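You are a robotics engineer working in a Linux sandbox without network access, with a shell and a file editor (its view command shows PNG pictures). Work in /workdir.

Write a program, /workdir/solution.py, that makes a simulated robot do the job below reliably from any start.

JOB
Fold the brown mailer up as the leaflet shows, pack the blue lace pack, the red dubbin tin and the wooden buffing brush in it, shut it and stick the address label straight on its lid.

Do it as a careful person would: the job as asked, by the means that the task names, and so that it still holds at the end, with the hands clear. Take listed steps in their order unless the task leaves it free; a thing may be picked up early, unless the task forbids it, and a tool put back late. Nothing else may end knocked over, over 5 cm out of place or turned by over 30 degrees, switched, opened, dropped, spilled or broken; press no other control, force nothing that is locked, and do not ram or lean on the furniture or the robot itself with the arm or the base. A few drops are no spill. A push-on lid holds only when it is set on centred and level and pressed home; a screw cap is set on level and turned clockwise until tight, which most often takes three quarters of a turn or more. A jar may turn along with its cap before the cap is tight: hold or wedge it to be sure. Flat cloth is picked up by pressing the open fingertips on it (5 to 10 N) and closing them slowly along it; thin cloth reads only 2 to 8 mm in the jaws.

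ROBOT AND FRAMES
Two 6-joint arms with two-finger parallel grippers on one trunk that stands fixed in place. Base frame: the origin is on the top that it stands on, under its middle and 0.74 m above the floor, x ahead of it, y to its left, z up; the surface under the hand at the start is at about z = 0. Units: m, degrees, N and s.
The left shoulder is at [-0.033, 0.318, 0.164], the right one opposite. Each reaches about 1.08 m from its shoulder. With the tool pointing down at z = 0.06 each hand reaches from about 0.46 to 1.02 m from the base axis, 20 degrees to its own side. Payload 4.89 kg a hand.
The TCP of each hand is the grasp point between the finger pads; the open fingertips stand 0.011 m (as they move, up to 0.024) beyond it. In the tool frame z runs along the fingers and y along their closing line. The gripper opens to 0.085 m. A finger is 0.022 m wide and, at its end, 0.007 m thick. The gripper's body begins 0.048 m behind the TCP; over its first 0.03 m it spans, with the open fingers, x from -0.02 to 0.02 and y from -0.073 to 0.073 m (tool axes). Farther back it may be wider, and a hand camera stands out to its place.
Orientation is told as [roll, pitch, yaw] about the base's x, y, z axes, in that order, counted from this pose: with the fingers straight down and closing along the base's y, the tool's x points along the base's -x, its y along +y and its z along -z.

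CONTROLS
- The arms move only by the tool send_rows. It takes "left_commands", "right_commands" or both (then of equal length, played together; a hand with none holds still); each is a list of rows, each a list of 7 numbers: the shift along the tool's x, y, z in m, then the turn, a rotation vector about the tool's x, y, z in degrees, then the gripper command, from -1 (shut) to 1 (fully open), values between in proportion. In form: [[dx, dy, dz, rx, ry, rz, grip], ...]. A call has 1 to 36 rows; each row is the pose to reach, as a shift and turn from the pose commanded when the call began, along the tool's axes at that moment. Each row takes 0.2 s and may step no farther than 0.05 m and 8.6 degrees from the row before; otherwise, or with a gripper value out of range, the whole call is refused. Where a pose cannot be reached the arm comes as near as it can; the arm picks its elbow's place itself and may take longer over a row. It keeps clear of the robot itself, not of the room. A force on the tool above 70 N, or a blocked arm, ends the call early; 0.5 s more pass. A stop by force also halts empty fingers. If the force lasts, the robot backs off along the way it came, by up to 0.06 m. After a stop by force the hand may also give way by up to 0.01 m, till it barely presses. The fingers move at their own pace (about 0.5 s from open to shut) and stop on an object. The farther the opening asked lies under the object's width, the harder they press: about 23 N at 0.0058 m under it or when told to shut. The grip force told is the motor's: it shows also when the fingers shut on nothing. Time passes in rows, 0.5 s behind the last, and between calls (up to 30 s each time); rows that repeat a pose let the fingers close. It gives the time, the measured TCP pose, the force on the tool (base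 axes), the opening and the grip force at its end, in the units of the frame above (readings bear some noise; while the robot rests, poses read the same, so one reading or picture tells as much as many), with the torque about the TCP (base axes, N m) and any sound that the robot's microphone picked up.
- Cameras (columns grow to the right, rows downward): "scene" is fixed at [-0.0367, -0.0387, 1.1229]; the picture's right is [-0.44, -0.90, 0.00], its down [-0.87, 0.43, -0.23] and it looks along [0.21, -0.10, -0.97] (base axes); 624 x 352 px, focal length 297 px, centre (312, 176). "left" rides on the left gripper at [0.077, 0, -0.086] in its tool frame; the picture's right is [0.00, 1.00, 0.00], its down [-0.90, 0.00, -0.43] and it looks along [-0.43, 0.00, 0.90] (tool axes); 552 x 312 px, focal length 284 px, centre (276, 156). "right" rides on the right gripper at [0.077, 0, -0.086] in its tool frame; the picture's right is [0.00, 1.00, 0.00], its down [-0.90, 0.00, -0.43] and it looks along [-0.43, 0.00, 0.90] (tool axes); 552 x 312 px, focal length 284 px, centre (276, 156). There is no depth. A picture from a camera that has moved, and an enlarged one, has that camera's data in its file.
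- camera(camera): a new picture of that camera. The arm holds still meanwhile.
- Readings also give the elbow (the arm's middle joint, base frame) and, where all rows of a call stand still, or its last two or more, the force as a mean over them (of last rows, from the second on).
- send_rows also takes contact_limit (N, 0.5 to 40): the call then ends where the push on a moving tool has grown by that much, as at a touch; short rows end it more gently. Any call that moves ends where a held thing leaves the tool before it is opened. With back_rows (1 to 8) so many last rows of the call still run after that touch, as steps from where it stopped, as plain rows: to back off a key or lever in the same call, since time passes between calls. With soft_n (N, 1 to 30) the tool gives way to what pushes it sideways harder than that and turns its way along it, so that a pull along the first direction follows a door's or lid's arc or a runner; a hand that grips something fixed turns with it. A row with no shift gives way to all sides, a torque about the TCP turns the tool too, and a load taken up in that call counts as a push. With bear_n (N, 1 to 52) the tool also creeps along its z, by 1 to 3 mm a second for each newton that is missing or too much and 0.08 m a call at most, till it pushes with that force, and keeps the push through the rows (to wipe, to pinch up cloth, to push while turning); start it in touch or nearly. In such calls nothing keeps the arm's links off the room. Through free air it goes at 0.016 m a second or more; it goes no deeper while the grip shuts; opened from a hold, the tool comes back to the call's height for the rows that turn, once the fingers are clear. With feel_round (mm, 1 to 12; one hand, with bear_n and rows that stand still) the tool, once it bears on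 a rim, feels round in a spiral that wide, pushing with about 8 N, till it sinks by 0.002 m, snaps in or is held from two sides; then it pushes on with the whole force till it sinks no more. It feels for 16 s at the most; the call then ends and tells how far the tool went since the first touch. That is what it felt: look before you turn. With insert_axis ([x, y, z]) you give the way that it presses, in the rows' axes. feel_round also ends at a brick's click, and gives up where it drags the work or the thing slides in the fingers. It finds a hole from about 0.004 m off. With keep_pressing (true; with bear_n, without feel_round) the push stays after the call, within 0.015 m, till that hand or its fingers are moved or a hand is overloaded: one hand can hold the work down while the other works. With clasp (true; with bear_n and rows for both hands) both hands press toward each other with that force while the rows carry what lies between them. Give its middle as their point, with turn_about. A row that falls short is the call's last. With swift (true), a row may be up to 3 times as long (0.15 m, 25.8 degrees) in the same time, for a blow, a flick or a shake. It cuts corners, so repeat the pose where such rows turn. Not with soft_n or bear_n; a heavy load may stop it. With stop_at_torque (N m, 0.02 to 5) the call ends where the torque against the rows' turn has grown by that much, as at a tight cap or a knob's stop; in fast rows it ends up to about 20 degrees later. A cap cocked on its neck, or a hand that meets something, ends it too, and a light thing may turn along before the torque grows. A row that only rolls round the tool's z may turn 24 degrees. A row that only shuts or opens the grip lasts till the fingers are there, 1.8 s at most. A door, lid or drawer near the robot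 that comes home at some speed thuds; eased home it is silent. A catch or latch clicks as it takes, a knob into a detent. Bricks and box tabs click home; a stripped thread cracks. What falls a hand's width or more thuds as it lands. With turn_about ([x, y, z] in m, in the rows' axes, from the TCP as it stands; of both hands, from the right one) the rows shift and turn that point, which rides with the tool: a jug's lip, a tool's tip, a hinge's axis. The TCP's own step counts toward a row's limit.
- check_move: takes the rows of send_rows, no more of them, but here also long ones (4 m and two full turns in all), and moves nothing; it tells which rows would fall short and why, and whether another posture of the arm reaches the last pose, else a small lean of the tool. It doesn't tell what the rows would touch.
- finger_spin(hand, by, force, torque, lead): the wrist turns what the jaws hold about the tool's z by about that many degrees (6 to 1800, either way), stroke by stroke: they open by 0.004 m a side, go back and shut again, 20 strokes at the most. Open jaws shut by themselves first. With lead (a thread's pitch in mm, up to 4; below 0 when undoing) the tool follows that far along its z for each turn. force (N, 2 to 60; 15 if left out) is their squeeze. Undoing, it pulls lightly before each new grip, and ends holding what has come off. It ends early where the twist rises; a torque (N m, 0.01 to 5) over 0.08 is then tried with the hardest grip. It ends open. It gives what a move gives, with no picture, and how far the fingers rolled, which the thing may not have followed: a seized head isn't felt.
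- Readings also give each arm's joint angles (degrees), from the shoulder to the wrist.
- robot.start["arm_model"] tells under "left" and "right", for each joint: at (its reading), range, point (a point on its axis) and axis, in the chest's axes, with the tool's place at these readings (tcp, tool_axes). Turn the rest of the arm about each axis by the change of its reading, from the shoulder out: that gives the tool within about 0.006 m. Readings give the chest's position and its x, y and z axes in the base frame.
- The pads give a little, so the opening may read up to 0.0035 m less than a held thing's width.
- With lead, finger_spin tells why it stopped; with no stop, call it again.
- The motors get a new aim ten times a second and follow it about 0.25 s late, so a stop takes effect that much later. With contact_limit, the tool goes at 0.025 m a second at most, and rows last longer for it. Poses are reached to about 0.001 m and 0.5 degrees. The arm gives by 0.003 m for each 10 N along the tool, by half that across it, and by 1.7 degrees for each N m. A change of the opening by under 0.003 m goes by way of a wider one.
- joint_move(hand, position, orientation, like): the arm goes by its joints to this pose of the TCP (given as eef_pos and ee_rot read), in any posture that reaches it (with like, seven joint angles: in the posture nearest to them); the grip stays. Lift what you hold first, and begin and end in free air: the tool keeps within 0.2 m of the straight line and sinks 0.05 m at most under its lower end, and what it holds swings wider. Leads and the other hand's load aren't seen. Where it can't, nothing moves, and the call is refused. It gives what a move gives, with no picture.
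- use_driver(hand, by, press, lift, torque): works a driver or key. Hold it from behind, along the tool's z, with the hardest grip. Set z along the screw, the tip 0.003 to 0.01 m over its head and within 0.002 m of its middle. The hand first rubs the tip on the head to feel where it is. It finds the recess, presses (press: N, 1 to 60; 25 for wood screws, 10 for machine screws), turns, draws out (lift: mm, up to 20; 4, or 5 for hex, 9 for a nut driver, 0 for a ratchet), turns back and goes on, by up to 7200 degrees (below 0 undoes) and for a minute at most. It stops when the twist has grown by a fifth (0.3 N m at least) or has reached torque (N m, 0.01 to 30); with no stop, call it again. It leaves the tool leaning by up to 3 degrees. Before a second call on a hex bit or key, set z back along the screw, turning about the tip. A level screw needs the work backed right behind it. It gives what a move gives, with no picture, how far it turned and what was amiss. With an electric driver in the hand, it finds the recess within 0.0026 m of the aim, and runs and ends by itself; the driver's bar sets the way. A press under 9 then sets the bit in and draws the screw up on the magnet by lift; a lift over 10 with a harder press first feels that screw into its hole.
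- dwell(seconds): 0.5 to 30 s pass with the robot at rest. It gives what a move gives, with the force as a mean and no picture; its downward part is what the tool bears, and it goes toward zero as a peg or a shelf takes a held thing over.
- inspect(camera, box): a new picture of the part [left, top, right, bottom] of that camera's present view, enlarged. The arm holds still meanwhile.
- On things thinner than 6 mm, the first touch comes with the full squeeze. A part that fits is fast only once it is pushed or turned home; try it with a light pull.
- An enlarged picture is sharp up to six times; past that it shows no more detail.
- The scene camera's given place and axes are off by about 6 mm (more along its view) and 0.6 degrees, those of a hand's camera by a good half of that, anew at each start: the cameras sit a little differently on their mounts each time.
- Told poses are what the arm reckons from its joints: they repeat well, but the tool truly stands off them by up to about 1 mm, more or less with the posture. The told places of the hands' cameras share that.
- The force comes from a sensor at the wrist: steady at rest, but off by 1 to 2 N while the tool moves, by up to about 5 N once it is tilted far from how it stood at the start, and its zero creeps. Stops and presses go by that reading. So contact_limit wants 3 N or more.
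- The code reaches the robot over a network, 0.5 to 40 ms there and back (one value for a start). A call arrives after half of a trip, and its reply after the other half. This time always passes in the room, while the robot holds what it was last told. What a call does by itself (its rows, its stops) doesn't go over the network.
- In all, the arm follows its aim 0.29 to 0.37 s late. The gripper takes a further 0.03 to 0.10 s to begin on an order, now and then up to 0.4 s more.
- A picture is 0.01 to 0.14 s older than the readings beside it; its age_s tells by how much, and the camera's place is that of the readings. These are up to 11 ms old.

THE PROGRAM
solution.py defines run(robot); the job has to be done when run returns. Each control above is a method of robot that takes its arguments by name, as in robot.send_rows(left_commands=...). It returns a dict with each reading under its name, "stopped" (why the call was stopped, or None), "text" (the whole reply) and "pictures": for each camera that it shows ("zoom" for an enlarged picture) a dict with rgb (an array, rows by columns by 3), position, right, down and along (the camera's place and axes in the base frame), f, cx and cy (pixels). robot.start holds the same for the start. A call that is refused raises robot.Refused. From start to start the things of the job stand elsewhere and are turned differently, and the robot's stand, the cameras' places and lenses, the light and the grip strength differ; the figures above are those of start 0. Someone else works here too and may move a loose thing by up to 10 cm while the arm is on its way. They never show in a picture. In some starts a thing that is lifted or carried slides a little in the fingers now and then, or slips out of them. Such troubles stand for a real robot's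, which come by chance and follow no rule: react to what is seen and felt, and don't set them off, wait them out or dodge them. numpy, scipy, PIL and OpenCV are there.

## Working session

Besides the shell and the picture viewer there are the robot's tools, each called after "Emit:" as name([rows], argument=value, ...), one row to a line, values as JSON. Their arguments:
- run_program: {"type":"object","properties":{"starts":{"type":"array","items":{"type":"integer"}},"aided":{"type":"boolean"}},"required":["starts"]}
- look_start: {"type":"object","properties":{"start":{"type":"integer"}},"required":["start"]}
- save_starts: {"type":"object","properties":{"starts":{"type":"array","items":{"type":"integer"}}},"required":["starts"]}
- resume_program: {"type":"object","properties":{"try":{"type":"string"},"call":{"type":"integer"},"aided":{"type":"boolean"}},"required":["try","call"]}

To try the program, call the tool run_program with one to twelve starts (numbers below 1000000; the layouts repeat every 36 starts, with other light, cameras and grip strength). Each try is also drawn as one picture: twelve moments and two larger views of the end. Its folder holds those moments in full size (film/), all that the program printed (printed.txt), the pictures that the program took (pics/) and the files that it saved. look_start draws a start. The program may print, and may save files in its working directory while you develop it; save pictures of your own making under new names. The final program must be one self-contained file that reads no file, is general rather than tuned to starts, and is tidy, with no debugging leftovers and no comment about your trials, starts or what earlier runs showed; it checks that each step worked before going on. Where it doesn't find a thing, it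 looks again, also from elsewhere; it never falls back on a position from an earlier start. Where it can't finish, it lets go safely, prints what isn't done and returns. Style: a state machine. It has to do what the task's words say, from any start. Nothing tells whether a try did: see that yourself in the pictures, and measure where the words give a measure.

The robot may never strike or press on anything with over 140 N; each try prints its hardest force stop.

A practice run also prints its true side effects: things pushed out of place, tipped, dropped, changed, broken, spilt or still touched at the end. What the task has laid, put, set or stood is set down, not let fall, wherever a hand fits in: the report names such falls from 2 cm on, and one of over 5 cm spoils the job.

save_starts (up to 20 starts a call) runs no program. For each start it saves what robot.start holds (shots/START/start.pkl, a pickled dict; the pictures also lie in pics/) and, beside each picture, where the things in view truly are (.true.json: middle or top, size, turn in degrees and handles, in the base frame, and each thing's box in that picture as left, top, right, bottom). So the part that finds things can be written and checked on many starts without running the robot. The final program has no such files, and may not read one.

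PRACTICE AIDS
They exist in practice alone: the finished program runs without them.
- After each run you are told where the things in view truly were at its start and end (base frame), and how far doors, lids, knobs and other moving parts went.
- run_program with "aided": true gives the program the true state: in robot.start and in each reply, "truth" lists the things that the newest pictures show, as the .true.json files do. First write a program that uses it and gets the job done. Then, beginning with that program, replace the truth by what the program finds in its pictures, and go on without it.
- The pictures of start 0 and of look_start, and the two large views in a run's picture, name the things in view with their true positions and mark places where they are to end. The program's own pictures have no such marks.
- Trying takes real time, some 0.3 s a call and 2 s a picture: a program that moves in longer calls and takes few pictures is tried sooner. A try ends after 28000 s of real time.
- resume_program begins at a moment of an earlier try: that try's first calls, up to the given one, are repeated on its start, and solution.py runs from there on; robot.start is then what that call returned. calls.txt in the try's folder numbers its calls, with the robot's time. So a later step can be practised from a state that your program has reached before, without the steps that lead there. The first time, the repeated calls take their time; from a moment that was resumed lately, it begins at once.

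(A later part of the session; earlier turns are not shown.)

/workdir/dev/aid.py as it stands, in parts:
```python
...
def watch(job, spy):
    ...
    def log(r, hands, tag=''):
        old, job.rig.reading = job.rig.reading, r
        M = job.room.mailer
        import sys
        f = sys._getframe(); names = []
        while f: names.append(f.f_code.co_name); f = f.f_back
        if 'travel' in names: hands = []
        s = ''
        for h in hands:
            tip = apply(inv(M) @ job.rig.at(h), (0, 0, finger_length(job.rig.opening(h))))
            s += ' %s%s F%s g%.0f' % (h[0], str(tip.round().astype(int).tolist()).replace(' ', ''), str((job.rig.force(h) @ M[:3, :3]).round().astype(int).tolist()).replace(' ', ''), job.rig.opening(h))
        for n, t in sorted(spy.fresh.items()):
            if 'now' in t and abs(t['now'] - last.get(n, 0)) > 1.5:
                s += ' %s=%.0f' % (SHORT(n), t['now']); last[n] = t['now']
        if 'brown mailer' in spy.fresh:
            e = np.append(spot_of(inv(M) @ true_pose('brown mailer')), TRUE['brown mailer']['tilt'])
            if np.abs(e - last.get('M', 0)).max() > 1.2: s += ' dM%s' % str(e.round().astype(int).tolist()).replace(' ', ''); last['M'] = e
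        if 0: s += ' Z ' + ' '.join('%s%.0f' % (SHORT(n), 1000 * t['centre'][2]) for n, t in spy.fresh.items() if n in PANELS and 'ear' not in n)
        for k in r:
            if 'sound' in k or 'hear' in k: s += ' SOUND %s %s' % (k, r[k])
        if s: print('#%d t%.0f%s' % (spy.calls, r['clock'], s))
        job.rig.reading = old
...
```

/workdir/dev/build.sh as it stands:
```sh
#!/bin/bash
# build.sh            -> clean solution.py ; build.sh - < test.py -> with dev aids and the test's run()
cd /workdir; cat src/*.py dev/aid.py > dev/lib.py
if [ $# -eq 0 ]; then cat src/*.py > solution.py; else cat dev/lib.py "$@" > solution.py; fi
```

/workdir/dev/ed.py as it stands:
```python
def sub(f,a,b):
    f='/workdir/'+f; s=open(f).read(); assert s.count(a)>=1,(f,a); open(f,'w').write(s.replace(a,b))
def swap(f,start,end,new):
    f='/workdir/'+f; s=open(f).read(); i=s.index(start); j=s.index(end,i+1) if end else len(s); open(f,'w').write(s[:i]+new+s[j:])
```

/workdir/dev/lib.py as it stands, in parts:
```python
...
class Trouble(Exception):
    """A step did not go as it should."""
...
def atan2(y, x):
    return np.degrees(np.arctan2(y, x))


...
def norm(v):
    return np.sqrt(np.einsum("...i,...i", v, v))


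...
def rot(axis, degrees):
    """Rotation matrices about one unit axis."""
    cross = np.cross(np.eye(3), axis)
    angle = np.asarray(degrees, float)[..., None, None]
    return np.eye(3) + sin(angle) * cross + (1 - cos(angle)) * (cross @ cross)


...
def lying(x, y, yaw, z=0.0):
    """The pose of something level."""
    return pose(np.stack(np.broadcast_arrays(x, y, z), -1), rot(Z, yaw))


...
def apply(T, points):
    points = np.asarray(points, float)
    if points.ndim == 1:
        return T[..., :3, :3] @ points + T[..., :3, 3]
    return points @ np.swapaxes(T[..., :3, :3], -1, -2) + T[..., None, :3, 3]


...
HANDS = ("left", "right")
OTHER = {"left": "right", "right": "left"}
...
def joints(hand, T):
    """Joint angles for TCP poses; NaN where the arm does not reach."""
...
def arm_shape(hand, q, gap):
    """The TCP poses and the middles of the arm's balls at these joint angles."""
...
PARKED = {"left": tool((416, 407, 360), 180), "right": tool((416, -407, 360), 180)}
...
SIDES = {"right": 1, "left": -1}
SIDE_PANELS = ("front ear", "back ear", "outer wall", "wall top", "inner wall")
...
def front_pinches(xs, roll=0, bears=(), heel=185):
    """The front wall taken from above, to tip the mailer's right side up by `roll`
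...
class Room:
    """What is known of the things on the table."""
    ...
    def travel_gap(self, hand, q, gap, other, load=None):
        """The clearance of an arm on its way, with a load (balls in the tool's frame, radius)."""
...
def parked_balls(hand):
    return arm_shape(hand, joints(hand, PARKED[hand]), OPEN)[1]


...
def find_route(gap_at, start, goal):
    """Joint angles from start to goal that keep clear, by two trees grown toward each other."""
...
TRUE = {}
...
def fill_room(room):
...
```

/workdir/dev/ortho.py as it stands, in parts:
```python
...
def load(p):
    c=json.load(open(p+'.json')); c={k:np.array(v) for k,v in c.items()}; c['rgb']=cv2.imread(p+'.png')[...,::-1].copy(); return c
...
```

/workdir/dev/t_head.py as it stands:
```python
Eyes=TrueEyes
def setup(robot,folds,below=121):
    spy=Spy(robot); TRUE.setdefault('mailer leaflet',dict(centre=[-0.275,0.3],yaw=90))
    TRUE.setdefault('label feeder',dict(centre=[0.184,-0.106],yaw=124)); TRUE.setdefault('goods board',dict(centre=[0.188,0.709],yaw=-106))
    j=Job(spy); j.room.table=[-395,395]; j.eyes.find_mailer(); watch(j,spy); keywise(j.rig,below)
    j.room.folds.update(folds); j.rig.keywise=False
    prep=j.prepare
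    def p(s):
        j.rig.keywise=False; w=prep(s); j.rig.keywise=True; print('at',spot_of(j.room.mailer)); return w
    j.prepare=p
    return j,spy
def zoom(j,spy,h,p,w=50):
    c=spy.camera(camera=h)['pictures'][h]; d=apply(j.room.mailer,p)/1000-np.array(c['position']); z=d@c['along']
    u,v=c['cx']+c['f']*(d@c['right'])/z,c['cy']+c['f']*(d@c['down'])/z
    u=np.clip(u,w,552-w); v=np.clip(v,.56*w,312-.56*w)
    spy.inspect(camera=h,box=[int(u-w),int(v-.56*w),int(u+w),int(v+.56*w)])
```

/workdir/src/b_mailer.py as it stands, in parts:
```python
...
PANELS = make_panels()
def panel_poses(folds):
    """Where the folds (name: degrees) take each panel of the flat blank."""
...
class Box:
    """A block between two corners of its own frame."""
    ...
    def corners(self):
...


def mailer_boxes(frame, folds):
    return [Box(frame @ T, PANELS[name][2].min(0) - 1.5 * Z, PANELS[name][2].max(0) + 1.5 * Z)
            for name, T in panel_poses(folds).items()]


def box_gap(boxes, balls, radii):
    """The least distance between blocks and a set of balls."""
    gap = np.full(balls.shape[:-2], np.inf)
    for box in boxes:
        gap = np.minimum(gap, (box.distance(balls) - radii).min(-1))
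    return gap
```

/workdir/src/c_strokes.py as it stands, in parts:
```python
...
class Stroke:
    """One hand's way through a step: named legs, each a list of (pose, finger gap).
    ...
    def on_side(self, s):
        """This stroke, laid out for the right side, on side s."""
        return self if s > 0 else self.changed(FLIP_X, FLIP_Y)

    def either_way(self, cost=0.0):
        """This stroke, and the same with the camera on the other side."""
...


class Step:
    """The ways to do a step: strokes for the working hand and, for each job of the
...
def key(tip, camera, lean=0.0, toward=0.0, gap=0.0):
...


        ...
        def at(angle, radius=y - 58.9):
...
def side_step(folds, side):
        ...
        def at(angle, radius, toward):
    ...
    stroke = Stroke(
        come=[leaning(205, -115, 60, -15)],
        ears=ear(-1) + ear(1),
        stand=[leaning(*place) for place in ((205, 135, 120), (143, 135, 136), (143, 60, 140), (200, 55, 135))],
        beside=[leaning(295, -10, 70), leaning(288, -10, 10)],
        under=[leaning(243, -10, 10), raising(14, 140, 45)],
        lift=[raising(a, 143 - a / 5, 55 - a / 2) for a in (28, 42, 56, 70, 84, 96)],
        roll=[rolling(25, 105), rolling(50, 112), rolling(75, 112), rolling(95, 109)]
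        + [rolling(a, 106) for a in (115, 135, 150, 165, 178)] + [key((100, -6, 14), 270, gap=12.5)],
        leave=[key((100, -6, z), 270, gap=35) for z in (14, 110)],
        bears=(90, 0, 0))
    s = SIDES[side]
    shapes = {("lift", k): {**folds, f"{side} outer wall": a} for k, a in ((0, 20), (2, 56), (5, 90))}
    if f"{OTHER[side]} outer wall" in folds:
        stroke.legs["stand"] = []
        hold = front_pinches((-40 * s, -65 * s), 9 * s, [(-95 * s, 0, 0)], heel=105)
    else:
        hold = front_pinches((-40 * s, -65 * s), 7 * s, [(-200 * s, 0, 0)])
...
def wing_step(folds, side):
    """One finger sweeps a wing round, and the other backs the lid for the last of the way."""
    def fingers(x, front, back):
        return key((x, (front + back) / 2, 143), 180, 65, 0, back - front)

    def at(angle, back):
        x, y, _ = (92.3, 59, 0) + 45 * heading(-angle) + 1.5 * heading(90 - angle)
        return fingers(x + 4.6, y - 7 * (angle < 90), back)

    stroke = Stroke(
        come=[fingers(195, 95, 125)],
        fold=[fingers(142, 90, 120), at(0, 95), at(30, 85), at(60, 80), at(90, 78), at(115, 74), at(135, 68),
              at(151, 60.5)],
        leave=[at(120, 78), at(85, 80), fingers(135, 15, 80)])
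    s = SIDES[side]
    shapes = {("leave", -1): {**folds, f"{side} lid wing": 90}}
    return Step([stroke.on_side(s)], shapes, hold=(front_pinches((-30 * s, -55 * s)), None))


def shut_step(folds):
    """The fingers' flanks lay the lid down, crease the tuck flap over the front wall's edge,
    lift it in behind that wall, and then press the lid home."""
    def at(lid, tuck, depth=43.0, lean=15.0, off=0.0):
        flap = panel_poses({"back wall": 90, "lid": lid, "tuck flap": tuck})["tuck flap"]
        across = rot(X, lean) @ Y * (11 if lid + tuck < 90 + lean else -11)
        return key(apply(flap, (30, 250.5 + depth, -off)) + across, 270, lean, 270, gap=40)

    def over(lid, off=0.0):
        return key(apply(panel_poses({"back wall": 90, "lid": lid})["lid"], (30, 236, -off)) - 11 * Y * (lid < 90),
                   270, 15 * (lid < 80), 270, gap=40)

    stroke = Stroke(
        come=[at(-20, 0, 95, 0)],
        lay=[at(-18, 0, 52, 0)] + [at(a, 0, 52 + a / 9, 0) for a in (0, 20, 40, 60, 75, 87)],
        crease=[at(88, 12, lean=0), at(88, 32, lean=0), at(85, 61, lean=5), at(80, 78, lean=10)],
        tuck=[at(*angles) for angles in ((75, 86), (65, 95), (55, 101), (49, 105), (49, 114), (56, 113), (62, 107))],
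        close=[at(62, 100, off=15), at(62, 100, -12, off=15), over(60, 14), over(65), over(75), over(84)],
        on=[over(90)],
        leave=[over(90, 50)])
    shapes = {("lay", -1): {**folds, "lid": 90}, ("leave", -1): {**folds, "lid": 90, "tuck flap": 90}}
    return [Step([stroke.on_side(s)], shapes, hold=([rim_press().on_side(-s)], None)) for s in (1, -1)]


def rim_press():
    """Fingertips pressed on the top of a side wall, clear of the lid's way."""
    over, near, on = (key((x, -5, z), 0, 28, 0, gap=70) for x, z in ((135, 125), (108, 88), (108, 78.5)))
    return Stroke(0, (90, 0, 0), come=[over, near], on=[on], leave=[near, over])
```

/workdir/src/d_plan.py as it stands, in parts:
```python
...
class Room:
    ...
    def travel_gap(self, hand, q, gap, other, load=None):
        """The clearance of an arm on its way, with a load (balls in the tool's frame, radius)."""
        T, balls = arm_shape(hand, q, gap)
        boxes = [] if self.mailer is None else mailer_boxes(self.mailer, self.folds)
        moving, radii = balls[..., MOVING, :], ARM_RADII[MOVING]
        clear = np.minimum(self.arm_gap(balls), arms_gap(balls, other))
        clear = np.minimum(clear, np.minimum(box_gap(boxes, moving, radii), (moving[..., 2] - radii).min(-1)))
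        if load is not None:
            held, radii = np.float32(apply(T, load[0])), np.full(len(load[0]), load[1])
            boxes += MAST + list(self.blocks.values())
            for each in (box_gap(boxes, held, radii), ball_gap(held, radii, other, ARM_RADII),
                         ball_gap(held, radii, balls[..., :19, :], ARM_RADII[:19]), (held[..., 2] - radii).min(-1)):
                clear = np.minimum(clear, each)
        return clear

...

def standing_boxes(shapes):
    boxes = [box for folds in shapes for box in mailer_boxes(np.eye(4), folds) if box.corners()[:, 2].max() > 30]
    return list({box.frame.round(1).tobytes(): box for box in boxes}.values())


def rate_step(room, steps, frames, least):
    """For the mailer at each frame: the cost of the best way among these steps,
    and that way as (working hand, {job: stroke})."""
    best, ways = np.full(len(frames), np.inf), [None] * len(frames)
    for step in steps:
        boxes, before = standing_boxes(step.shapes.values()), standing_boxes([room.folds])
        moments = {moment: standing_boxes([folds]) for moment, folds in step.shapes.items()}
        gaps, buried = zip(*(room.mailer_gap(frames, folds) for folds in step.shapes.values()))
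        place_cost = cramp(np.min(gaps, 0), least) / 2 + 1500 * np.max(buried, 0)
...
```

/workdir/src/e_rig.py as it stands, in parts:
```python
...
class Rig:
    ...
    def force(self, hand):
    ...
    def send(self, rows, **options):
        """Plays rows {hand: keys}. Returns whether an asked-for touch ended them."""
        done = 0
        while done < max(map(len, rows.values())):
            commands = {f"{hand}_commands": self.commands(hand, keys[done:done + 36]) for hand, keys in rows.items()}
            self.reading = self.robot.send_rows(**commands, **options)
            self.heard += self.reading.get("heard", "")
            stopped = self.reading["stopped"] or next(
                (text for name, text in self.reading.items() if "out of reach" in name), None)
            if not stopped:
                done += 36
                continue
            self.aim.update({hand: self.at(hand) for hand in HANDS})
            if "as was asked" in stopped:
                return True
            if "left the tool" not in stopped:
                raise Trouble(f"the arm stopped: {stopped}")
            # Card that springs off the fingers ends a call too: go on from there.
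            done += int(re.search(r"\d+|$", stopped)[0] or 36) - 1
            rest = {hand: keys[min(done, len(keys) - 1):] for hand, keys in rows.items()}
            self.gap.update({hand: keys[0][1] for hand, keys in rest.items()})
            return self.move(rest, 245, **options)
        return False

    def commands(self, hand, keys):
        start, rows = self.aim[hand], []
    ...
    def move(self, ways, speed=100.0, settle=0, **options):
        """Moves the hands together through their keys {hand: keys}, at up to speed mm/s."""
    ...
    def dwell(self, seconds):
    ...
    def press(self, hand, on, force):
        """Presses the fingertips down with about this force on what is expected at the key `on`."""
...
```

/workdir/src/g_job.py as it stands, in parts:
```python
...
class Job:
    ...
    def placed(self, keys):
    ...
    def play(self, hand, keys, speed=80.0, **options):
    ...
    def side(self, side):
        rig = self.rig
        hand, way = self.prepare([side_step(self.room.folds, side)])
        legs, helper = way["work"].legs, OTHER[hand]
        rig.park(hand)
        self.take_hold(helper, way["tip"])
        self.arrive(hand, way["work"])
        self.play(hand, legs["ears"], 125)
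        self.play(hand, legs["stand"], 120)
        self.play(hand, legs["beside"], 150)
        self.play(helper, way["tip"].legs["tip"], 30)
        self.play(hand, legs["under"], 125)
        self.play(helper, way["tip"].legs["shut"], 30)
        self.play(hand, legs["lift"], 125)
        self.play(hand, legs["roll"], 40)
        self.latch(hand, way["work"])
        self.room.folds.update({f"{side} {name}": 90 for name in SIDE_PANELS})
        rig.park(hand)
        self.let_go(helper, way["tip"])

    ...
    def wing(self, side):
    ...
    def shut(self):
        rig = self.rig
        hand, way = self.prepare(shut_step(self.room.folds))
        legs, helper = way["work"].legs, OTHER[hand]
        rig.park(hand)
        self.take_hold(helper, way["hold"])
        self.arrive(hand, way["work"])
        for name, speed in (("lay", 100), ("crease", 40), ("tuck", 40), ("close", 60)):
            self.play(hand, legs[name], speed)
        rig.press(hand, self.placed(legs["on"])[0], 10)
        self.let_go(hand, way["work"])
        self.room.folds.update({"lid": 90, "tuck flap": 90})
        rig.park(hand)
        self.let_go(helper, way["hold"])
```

View /workdir/runs/046_start1/film.png

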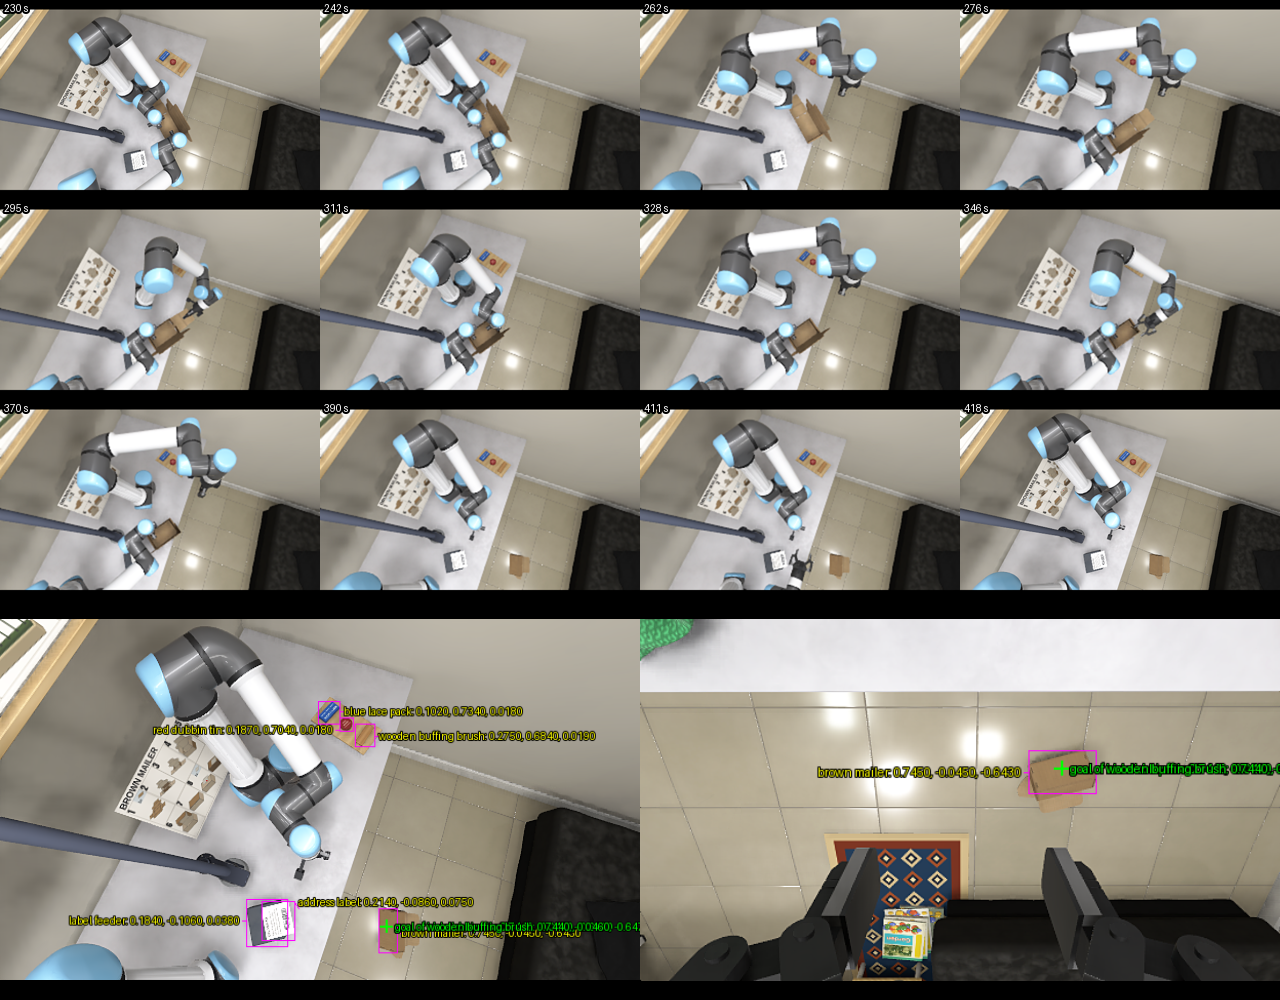

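```bash
cd /workdir && cat > /tmp/t.py <<'E'
import sys; sys.path.insert(0,'dev')
from lib import *
TRUE.setdefault('mailer leaflet',dict(centre=[-0.275,0.3],yaw=90))
TRUE.setdefault('label feeder',dict(centre=[0.184,-0.106],yaw=124)); TRUE.setdefault('goods board',dict(centre=[0.188,0.709],yaw=-106))
room=Room(); fill_room(room); room.table=[-395,395]; room.mailer=lying(305,130,-89)
room.folds={'front wall':90,'back wall':84,'left lid wing':90,**{f"{s} {n}":90 for n in SIDE_PANELS for s in SIDES}}
for st in front_pinches((-30,)):
    goal=room.mailer@st.legs['come'][0][0]
    a,b=joints('left',PARKED['left']),joints('left',goal); print(a,b)
    if np.isnan(b).any(): continue
    f=lambda q: room.travel_gap('left',q,65,parked_balls('right'))
    r=find_route(f,a,b); print(len(r),f(r)); print(arm_shape('left',r,60)[0][::6,:3,3])
E
python3 /tmp/t.py; python3 -c "
import pickle
s=pickle.load(open('/workdir/shots/1/start.pkl','rb'))
for h in ('left','right'): print(h,{k:(v if not isinstance(v,dict) else v.get('range')) for k,v in s['arm_model'][h].items()})" | cut -c1-1500
```

```text
[-20.  -21.6 101.7  80.2  90.  -20. ] [ 30.8 -20.9 141.6 120.7  90.  121.8]
30 [31.8 36.7 41.6 46.6 51.6 56.6 61.7 66.8 71.9 77.1 70.  61.1 53.1 46.5 41.6 37.2 33.2 30.  28.1 27.8 29.3 23.8 26.7 25.1 30.4 37.6 46.2 50.2 47.1 30.3]
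[[416.  407.  384.2]
 [410.8 336.3 355.2]
 [388.7 267.3 326.6]
 [350.8 203.8 299.1]
 [297.  162.4 210.1]]
[-20.  -21.6 101.7  80.2  90.  -20. ] [ 30.8 -20.9 141.6 120.7  90.  -58.2]
32 [31.8 36.9 42.1 47.3 52.6 57.9 63.3 68.8 74.2 72.9 63.7 56.  50.4 47.4 47.5 48.5 38.  29.7 25.2 25.5 28.6 33.9 40.8 45.9 43.  46.8 50.  47.1 50.4 50.4 42.5 30.3]
[[416.  407.  384.2]
 [406.4 336.  353.6]
 [380.4 268.2 323.4]
 [338.9 207.9 293.7]
 [287.6 160.6 233.4]
 [234.8 149.6 132.1]]
left {'at': [-72.37, -7.79, 0.0, 103.26, 95.4, 90.0, -72.4], 'range': [[-170.0, 170.0], [-95.0, 112.0], [0.0, 0.0], [2.0, 164.0], [-66.0, 273.0], [-170.0, 170.0], [-175.0, 175.0]], 'point': [[0.06, 0.42, 0.0], [0.1915, 0.3782, 0.0], [0.1915, 0.3782, 0.0], [0.0492, 0.363, 0.4211], [0.1674, 0.7349, 0.3837], [0.2885, 0.6964, 0.3837], [0.3187, 0.7916, 0.2836]], 'axis': [[0.0, 0.0, -1.0], [-0.953, 0.3029, 0.0], [0.0, 0.0, 0.0], [-0.953, 0.3029, 0.0], [0.953, -0.3029, 0.0], [0.3029, 0.953, -0.0014], [0.0005, 0.0013, 1.0]], 'slides': [False, False, False, False, False, False, False], 'tcp': [0.3186, 0.7914, 0.1415], 'tool_axes': [[-1.0, 0.0006, 0.0005], [0.0006, 1.0, -0.0013], [-0.0005, -0.0013, -1.0]]}
right {'at': [34.26, 14.96, 0.0, 87.69, 102.64, 89.93, 34.22], 'range': [[-170.0, 170.0], [-95.0, 112.0], [0.0, 0.0], [2.0, 164.0], [-66.0, 273.0], [-170.0, 170.0], [-175.0, 175.0]], 'point': [[0.06, -0.42, 0.0], [-0.0177, -0.3059, 0.0], [-0.0177, -0.3059, 0.0], [0.1467, -0.3525, 0.4106], [0.4628, -0.1371, 0.3248], [0.3914, -0.0322, 0.3248], [0.4739, 0.0242, 0.2248]], 'axis': [[0.0, 0.0, 1.0], [-0.563, 0.8265, 0.0], [0.0, 0.0, 0.0], [-0.563, 0.8265, 0.0], [0.563, -0.8265, 0.0], [-0.8265, -0.563, 0.0], [-0.0007, 0.001, -1.0]], 'slides': [False, False, False, False, False, False, False], 'tcp': [0.4738, 0.0244, 0.0828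], 'tool_axes': [[-1.0, -0.0006, 0.0007], [-0.0006, 1.0, 0.001], [-0.0007, 0.001, -1.0]]}
```

```bash
cd /workdir && python3 - <<'E'
import sys; sys.path.insert(0,'dev')
from ed import *
sub('src/c_strokes.py','''(115, 135, 150, 165, 178)] + [key((100, -6, 14), 270, gap=12.5)],
''','''(115, 135, 150, 162)] + [key((100, -6, 35), 270, gap=12.5)],
        sink=[key((100, -6, 14), 270, gap=12.5)],
''')
sub('src/g_job.py','''        self.play(hand, legs["roll"], 40)
''','''        self.play(hand, legs["roll"], 40, settle=2)
        self.play(hand, legs["sink"], 40)
''')
E
dev/build.sh dev/t_head.py - <<'E'
def run(robot):
    j,spy=setup(robot,{'front wall':90,'back wall':84,'left lid wing':90,**{f"{s} {n}":90 for n in SIDE_PANELS for s in SIDES}},below=101); rig=j.rig; rig.gap={'left':65,'right':60}
    for h in HANDS: print(h,rig.at(h)[:3,3],rig.reading[h+'_joint angles'])
    send=rig.send
    def slow(rows,**kw):
        for h,keys in rows.items():
            for k in range(0,len(keys),3):
                send({h:keys[k:k+3]}); print(rig.at(h)[:3,3],TRUE['brown mailer']['centre'],'brown mailer' in spy.fresh)
        rig.send=send
    rig.aim['right']=PARKED['right']; rig.aim['left']=PARKED['left']
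    rig.send=slow
    j.wing('right')
    print('calls',spy.calls)
    j.shut()
E
```

```text
(no output)
```

Emit:
resume_program(try="046_start1", call=194, aided=true)

```text
start 1: the program crashed; ended at 422 s after 24 calls; force stops 0; side effects: none; picture: runs/047_start1/film.png
truly, at the start (base frame, m): brown mailer middle [0.246, 0.246, 0.002], turned 89.0 degrees; blue lace pack middle [0.102, 0.734, 0.018], turned -110.0 degrees; brown mailer inside top [0.242, 0.246, 0.003], turned 89.0 degrees; red dubbin tin middle [0.187, 0.704, 0.018], turned -114.0 degrees; wooden buffing brush middle [0.275, 0.684, 0.019], turned -103.0 degrees; address label middle [0.214, -0.086, 0.075], turned 124.0 degrees; brown mailer left front ear middle [0.34, 0.118, 0.002], turned to -0.0 degrees (shut 90.0, open 0.0); brown mailer left inner wall middle [0.242, 0.021, 0.002], turned to 0.0 degrees (shut 90.0, open 0.0); goods board middle [0.188, 0.709, 0.005], turned -106.0 degrees; brown mailer left wall top middle [0.243, 0.062, 0.002], turned to 0.0 degrees (shut 90.0, open 0.0); brown mailer left outer wall middle [0.244, 0.104, 0.002], turned to -0.0 degrees (shut 90.0, open 0.0); brown mailer front wall middle [0.344, 0.244, 0.002], turned to 0.0 degrees (shut 90.0, open 0.0); label feeder middle [0.184, -0.106, 0.038], turned 124.0 degrees; brown mailer left back ear middle [0.148, 0.121, 0.002], turned to 0.0 degrees (shut 90.0, open 0.0); brown mailer right front ear middle [0.345, 0.371, 0.002], turned to -0.0 degrees (shut 90.0, open 0.0); brown mailer right inner wall middle [0.25, 0.471, 0.002], turned to 0.0 degrees (shut 90.0, open 0.0)
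truly, at the end (base frame, m): brown mailer middle [0.546, 0.108, -0.642], turned -69.0 degrees; blue lace pack middle [0.102, 0.734, 0.018], turned -110.0 degrees; brown mailer inside top [0.545, 0.107, -0.646], turned -69.0 degrees; red dubbin tin middle [0.187, 0.704, 0.018], turned -114.0 degrees; wooden buffing brush middle [0.275, 0.684, 0.019], turned -103.0 degrees; address label middle [0.214, -0.086, 0.075], turned 124.0 degrees; label feeder middle [0.184, -0.106, 0.038], turned 124.0 degrees
truly, parts that move: brown mailer left front ear turns from 90 (shut) to 0 (open) degrees: -0 at the start, -0.7 to 90 on the way, 89.5 at the end; brown mailer left inner wall turns from 90 (shut) to 0 (open) degrees: 0 at the start, 0 to 110.8 on the way, 91 at the end; brown mailer left wall top turns from 90 (shut) to 0 (open) degrees: 0 at the start, 0 to 89.7 on the way, 88.4 at the end; brown mailer left outer wall turns from 90 (shut) to 0 (open) degrees: -0 at the start, -0 to 90.3 on the way, 89.7 at the end; brown mailer front wall turns from 90 (shut) to 0 (open) degrees: 0 at the start, 0 to 91 on the way, 90.1 at the end; brown mailer left back ear turns from 90 (shut) to 0 (open) degrees: 0 at the start, -13.7 to 89.6 on the way, 89.5 at the end; brown mailer right front ear turns from 90 (shut) to 0 (open) degrees: -0 at the start, -0 to 89.7 on the way, 89.5 at the end; brown mailer right inner wall turns from 90 (shut) to 0 (open) degrees: 0 at the start, 0 to 114 on the way, 98.3 at the end
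left [416.  407.9 384.2] [-20.3, -21.6, 0.0, 101.7, 80.1, 89.8, -20.2]
right [ 416.1 -406.7  384.8] [-20.1, -21.5, 0.0, 101.6, 80.0, 89.7, -20.3]
at [305. 130. -89.]
#1 t384 bw=91 lbe=90 lfe=90 liw=91 llw=85 low=90 lwt=88
[400.9 302.8 341. ] [0.305, 0.13, 0.002] True
[351.4 204.6 299.9] [0.305, 0.13, 0.002] True
#3 t387 fw=90 l=21 rwt=81 tf=12 dM[-3,24,6,0]
[301.7 165.6 222.7] [0.329, 0.133, 0.002] True
#4 t388 llw=89 l=64 rwt=89 tf=8 dM[2,35,4,0]
[243.8 154.5 134.2] [0.34, 0.129, 0.002] True
#5 t389 l=74 rfe=90 dM[0,36,4,0]
[237.1 158.9 119.5] [0.341, 0.131, 0.002] True
#6 t391 l[-30,-67,62] F[-1,-1,5] g63 l=88 dM[0,41,2,6]
#7 t392 l[-30,-58,44] F[0,0,0] g60 l=49 rlw=-12 tf=3 dM[3,152,-3,77]
#8 t394 l[-30,-58,38] F[0,0,0] g0 dM[26,241,20,129] SOUND heard thud
#10 t399 r[142,105,143] F[0,0,2] g30
#11 t400 r[142,74,143] F[0,0,1] g42
#12 t402 r[137,58,143] F[0,0,1] g54
#13 t403 r[121,46,143] F[0,1,1] g67
#14 t404 r[99,46,143] F[0,0,1] g67
#15 t405 r[79,46,143] F[0,0,1] g57
#16 t406 r[66,47,143] F[0,1,1] g42
#17 t407 r[58,48,143] F[0,0,1] g25
#19 t413 r[75,49,143] F[0,0,1] g59
#20 t414 r[102,43,143] F[0,0,1] g73
#21 t415 r[136,47,143] F[0,0,1] g66
#23 t420 l[-30,-58,44] F[0,0,0] g60
#24 t422 l[-30,-67,100] F[0,0,0] g60
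calls 24
Traceback (most recent call last):
  File "solution.py", line 1210, in run
    j.shut()
    ~~~~~~^^
  File "solution.py", line 1082, in shut
    hand, way = self.prepare(shut_step(self.room.folds))
                ~~~~~~~~~~~~^^^^^^^^^^^^^^^^^^^^^^^^^^^^
  File "solution.py", line 1189, in p
    j.rig.keywise=False; w=prep(s); j.rig.keywise=True; print('at',spot_of(j.room.mailer)); return w
                           ~~~~^^^
  File "solution.py", line 976, in prepare
    hauls, way = plan_step(self.room, steps, self.grips(), 1e9 if attempt else 500)
                 ~~~~~~~~~^^^^^^^^^^^^^^^^^^^^^^^^^^^^^^^^^^^^^^^^^^^^^^^^^^^^^^^^^
  File "solution.py", line 756, in plan_step
    raise Trouble("there is no room for the hands")
<run_path>.Trouble: there is no room for the hands
```

```bash
cd /workdir && python3 - <<'E'
import sys; sys.path.insert(0,'dev')
from ed import *
swap('src/b_mailer.py','def mailer_boxes(','def box_gap(','''def mailer_boxes(frame, shapes):
    """Blocks for the panels under each of these folds, with the sway of an open lid."""
    boxes = {}
    for folds in shapes:
        for sway in (-5, 3, 11) if "back wall" in folds and "lid" not in folds else (0,):
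            for name, T in panel_poses({**folds, "back wall": folds.get("back wall", 0) + sway}).items():
                outline = PANELS[name][2]
                boxes[name, T.tobytes()] = Box(frame @ T, outline.min(0) - 1.5 * Z, outline.max(0) + 1.5 * Z)
    return list(boxes.values())


''')
sub('src/d_plan.py','mailer_boxes(self.mailer, self.folds)','mailer_boxes(self.mailer, [self.folds])')
swap('src/d_plan.py','def standing_boxes(','def rate_step(','''def standing_boxes(shapes):
    return [box for box in mailer_boxes(np.eye(4), shapes) if box.corners()[:, 2].max() > 30]


''')
sub('src/c_strokes.py','at(151, 60.5)','at(158, 60.5)')
E
dev/build.sh dev/t_head.py - <<'E'
def run(robot):
    j,spy=setup(robot,{'front wall':90,'back wall':84,'left lid wing':90,**{f"{s} {n}":90 for n in SIDE_PANELS for s in SIDES}},below=101); rig=j.rig; rig.gap={'left':65,'right':60}
    rig.aim['right']=PARKED['right']; rig.aim['left']=PARKED['left']
    j.wing('right')
    print('calls',spy.calls)
    j.shut()
E
```

```text
(no output)
```

Emit:
resume_program(try="046_start1", call=194, aided=true)

```text
start 1: the program crashed; ended at 464 s after 55 calls; force stops 0; side effects: kit box flap is still touched; picture: runs/048_start1/film.png
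truly, at the start (base frame, m): brown mailer middle [0.246, 0.246, 0.002], turned 89.0 degrees; blue lace pack middle [0.102, 0.734, 0.018], turned -110.0 degrees; brown mailer inside top [0.242, 0.246, 0.003], turned 89.0 degrees; red dubbin tin middle [0.187, 0.704, 0.018], turned -114.0 degrees; wooden buffing brush middle [0.275, 0.684, 0.019], turned -103.0 degrees; address label middle [0.214, -0.086, 0.075], turned 124.0 degrees; brown mailer left front ear middle [0.34, 0.118, 0.002], turned to -0.0 degrees (shut 90.0, open 0.0); brown mailer left inner wall middle [0.242, 0.021, 0.002], turned to 0.0 degrees (shut 90.0, open 0.0); goods board middle [0.188, 0.709, 0.005], turned -106.0 degrees; brown mailer left wall top middle [0.243, 0.062, 0.002], turned to 0.0 degrees (shut 90.0, open 0.0); brown mailer left outer wall middle [0.244, 0.104, 0.002], turned to -0.0 degrees (shut 90.0, open 0.0); brown mailer front wall middle [0.344, 0.244, 0.002], turned to 0.0 degrees (shut 90.0, open 0.0); label feeder middle [0.184, -0.106, 0.038], turned 124.0 degrees; brown mailer left back ear middle [0.148, 0.121, 0.002], turned to 0.0 degrees (shut 90.0, open 0.0); brown mailer right front ear middle [0.345, 0.371, 0.002], turned to -0.0 degrees (shut 90.0, open 0.0); brown mailer right inner wall middle [0.25, 0.471, 0.002], turned to 0.0 degrees (shut 90.0, open 0.0)
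truly, at the end (base frame, m): brown mailer middle [0.35, 0.137, 0.002], turned -92.0 degrees; blue lace pack middle [0.102, 0.734, 0.018], turned -110.0 degrees; red dubbin tin middle [0.187, 0.704, 0.018], turned -114.0 degrees; wooden buffing brush middle [0.275, 0.684, 0.019], turned -103.0 degrees; address label middle [0.214, -0.086, 0.075], turned 124.0 degrees; brown mailer tuck flap middle [0.262, 0.14, 0.065], turned to 29.2 degrees (shut 90.0, open 0.0); brown mailer right wall top middle [0.346, 0.037, 0.079], turned to 80.8 degrees (shut 90.0, open 0.0); brown mailer right lid wing middle [0.346, 0.045, 0.051], turned to 90.5 degrees (shut 90.0, open 0.0); brown mailer right outer wall middle [0.346, 0.033, 0.04], turned to 89.7 degrees (shut 90.0, open 0.0); brown mailer front wall middle [0.292, 0.139, 0.04], turned to 91.0 degrees (shut 90.0, open 0.0); brown mailer right inner wall middle [0.346, 0.04, 0.042], turned to 98.6 degrees (shut 90.0, open 0.0); brown mailer lid middle [0.35, 0.137, 0.08], turned to 87.6 degrees (shut 90.0, open 0.0); brown mailer right back ear middle [0.378, 0.035, 0.039], turned to 89.5 degrees (shut 90.0, open 0.0); brown mailer left wall top middle [0.354, 0.237, 0.079], turned to 88.2 degrees (shut 90.0, open 0.0); brown mailer left lid wing middle [0.354, 0.229, 0.051], turned to 89.2 degrees (shut 90.0, open 0.0); brown mailer left outer wall middle [0.354, 0.24, 0.04], turned to 89.7 degrees (shut 90.0, open 0.0)
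truly, parts that move: brown mailer left front ear turns from 90 (shut) to 0 (open) degrees: -0 at the start, -0 to -0 on the way, -0 at the end; brown mailer left inner wall turns from 90 (shut) to 0 (open) degrees: 0 at the start, 0 to 91.2 on the way, 91.2 at the end; brown mailer left wall top turns from 90 (shut) to 0 (open) degrees: 0 at the start, 0 to 88.5 on the way, 88.2 at the end; brown mailer left outer wall turns from 90 (shut) to 0 (open) degrees: -0 at the start, -0 to 89.7 on the way, 89.7 at the end; brown mailer front wall turns from 90 (shut) to 0 (open) degrees: 0 at the start, 0 to 91 on the way, 91 at the end; brown mailer left back ear turns from 90 (shut) to 0 (open) degrees: 0 at the start, 0 to 0 on the way, 0 at the end; brown mailer right front ear turns from 90 (shut) to 0 (open) degrees: -0 at the start, -0 to 90 on the way, 89.5 at the end; brown mailer right inner wall turns from 90 (shut) to 0 (open) degrees: 0 at the start, 0 to 98.6 on the way, 98.6 at the end
0 r[99,46,143] F[2,0,1] g66 l=2 rlw=87
#11 t401 r[80,46,143] F[2,0,1] g57 rlw=113 dM[-1,1,1,0]
#12 t402 r[66,47,143] F[1,0,1] g42 l=-1 rlw=131
#13 t404 r[56,51,143] F[1,-1,1] g23 rlw=152
#15 t409 r[76,49,143] F[-1,0,2] g60 rlw=117
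#16 t410 r[102,43,144] F[0,0,2] g73 rlw=91
#17 t411 r[134,47,143] F[-1,0,1] g65
#19 t416 l[-30,-59,44] F[0,0,1] g60
#20 t418 l[-31,-68,100] F[0,0,0] g60
calls 20
at [306. 130. -89.]
#23 t427 r[108,-5,88] F[0,0,1] g70
#24 t428 r[108,-5,77] F[1,-1,13] g72
#25 t430 r[108,-4,76] F[0,-2,21] g72
#27 t433 l[-30,123,237] F[0,0,1] g40
#28 t434 l[-30,72,246] F[1,0,0] g40
#29 t435 l[-31,14,238] F[0,2,1] g40 l=17 tf=4
#30 t437 l[-31,-39,211] F[-1,2,1] g40 llw=88 l=37
#31 t438 l[-30,-79,167] F[0,1,1] g40 l=57
#32 t439 l[-30,-98,125] F[0,1,1] g40 l=72
#33 t440 l[-30,-106,90] F[0,1,2] g40 l=84
#34 t441 l[-30,-109,78] F[0,0,3] g40 l=88
#35 t442 l[-30,-105,65] F[-1,-2,7] g40 tf=27
#36 t443 l[-30,-93,55] F[-1,-6,7] g40 tf=46 dM[-1,3,-1,0]
#37 t445 l[-30,-84,59] F[-1,-1,3] g41 tf=37 dM[-4,12,-4,0]
#38 t445 l[-30,-82,59] F[1,-3,7] g41 tf=39
#39 t446 l[-30,-77,65] F[-2,0,2] g40 tf=27 dM[-4,20,-4,0]
#40 t448 l[-31,-71,84] F[0,0,1] g40 l=81 tf=24 dM[-5,25,-4,0]
#41 t449 l[-30,-64,101] F[0,0,0] g40 l=75 dM[-5,27,-4,0]
#42 t450 l[-30,-58,112] F[0,0,0] g40 l=72 dM[-5,29,-4,0]
#43 t451 l[-30,-52,109] F[-1,0,1] g40 dM[-5,33,-4,0]
#44 t452 l[-30,-56,97] F[0,0,0] g40 l=77
#45 t453 l[-30,-62,87] F[0,1,1] g40 l=81
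#46 t454 l[-30,-82,93] F[0,1,1] g40 l=77
#47 t455 l[-30,-65,144] F[0,0,0] g40 l=61 tf=22
#48 t457 l[-30,-30,141] F[-1,0,1] g40
#49 t458 l[-30,-42,121] F[0,1,0] g40 l=69
#50 t459 l[-30,-48,105] F[-1,0,1] g40 l=75
#51 t460 l[-30,-52,91] F[0,0,2] g40 l=81
#52 t461 l[-30,-41,77] F[1,0,1] g40 l=87 dM[-6,44,-3,0]
#53 t462 l[-30,-40,74] F[0,-1,6] g40 tf=24
#54 t463 l[-30,-40,74] F[0,-1,6] g40 tf=26
#55 t464 l[-29,-40,73] F[0,-1,9] g41 tf=29
Traceback (most recent call last):
  File "solution.py", line 1207, in run
    j.shut()
    ~~~~~~^^
  File "solution.py", line 1094, in shut
    rig.press(hand, self.placed(legs["on"])[0], 10)
    ~~~~~~~~~^^^^^^^^^^^^^^^^^^^^^^^^^^^^^^^^^^^^^^
  File "solution.py", line 923, in press
    raise Trouble("the fingers do not bear where they should")
<run_path>.Trouble: the fingers do not bear where they should
```

```bash
cd /workdir
python3 - <<'E'
import sys; sys.path.insert(0,'dev')
from ed import *
swap('src/c_strokes.py','def shut_step(','def rim_press(','''def shut_step(folds):
    """The hand creases the tuck flap in a pinch. Astride the lid's corner, one finger then
    guides the flap in behind the front wall while the other brings the lid down."""
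    def stroke(x):
        def point(lid, tuck, beyond, off):
            """The point that far beyond the flap's crease, and off the card's outer side."""
            poses = panel_poses({"back wall": 90, "lid": lid, "tuck flap": tuck})
            return apply(poses["tuck flap" if beyond > 0 else "lid"], (x, 250.5 + beyond, -off))

        def pinch(lid, tuck, beyond=32.0, gap=0.0):
            return key(point(lid, tuck, beyond, -1.5), 180, lid + tuck, 270, gap)

        def front_at(tip, lean, gap):
            return key(tip + rot(X, lean) @ Y * gap / 2, 180, lean, 270, gap)

        def astride(lid, tuck):
            front = point(lid, tuck, 46, 0)
            span = point(lid, tuck, -55, 0) - front
            return front_at(front, atan2(span[2], span[1]), norm(span))

        def closing(lid, lean, off=0.0):
            return front_at(point(lid, 0, -55, off) - rot(X, lean) @ Y * 80, lean, 80)

        return Stroke(
            abs(x),
            come=[pinch(-2, 0, 100, 60)],
            take=[pinch(-2, 0, gap=60)],
            crease=[pinch(-3, a) for a in (0, 16, 32, 48, 64)],
            ease=[pinch(-3, a) for a in (48, 33)],
            over=[pinch(-3, 33, 85, 30), front_at(point(-3, 33, 75, 25), 0, 60), front_at(point(-3, 33, 42, 12), -10, 75)],
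            guide=[front_at(point(lid, tuck, beyond, off), lean, 75) for lid, tuck, beyond, off, lean in
                   ((0, 40, 42, 5, -10), (3, 60, 44, 2, -10), (10, 80, 46, 0, -10), (25, 90, 46, 0, -5))]
            + [astride(*angles) for angles in ((40, 97), (48, 108), (51, 114), (57, 113), (62, 108))],
            close=[closing(64, 16), closing(75, 16), closing(86, 12)],
            on=[closing(90, 12)],
            leave=[closing(90, 12, 55)])

    shapes = {("leave", -1): {**folds, "lid": 90, "tuck flap": 90}}
    return [Step([way.on_side(s) for x in (0, -40) for way in stroke(x).either_way()], shapes,
                 hold=([way.on_side(s) for way in rim_press().either_way()], None)) for s in (1, -1)]


''')
swap('src/g_job.py','''        for name, speed in (("lay"''','''        rig.press(hand, self.placed(legs["on"])[0], 10)''','''        self.play(hand, legs["take"], 120)
        rig.fingers(hand, 0)
        self.play(hand, legs["crease"], 40)
        rig.dwell(2)
        self.play(hand, legs["ease"], 60)
        rig.fingers(hand, 30)
        for name, speed in (("over", 120), ("guide", 45), ("close", 40)):
            self.play(hand, legs[name], speed)
''')
swap('src/e_rig.py','''            self.aim.update({hand: self.at(hand) for hand in HANDS})''','''        return False

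    def commands''','''            idle = {hand: [(self.aim[hand], self.gap[hand])] for hand in HANDS if hand not in rows}
            self.aim.update({hand: self.at(hand) for hand in HANDS})
            if "as was asked" in stopped:
                return True
            if "left the tool" not in stopped:
                raise Trouble(f"the arm stopped: {stopped}")
            # Card that springs off the fingers ends a call too: go on from there.
            if any(norm(keys[0][0][:3, 3] - self.aim[hand][:3, 3]) > 2 for hand, keys in idle.items()):
                self.move(idle, 60)
            done += int(re.search(r"\\d+|$", stopped)[0] or 36) - 1
            rest = {hand: keys[min(done, len(keys) - 1):] for hand, keys in rows.items()}
            self.gap.update({hand: keys[0][1] for hand, keys in rest.items()})
            return self.move(rest, 245, **options)
''')
sub('dev/aid.py','''        if 'travel' in names: hands = []
        s = \'\'
''','''        if 'travel' in names: hands = []
        s = ' STOP' if r['stopped'] else ''
        if len(hands) == 1 and norm(job.rig.force(OTHER[hands[0]]) - last.get('F', 0)) > 4:
            last['F'] = job.rig.force(OTHER[hands[0]]); s += ' oF%s' % str((last['F'] @ M[:3, :3]).round().astype(int).tolist()).replace(' ', '')
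''')
sub('src/c_strokes.py','hold=([way.on_side(s) for way in rim_press().either_way()], None))','hold=([rim_press().on_side(s)], None))')
E
dev/build.sh dev/t_head.py - <<'E'
def run(robot):
    j,spy=setup(robot,{'front wall':90,'back wall':84,'left lid wing':90,**{f"{s} {n}":90 for n in SIDE_PANELS for s in SIDES}},below=61); rig=j.rig; rig.gap={'left':65,'right':60}
    rig.aim['right']=PARKED['right']; rig.aim['left']=PARKED['left']
    j.wing('right')
    print('calls',spy.calls)
    j.shut()
E
```

```text
(no output)
```

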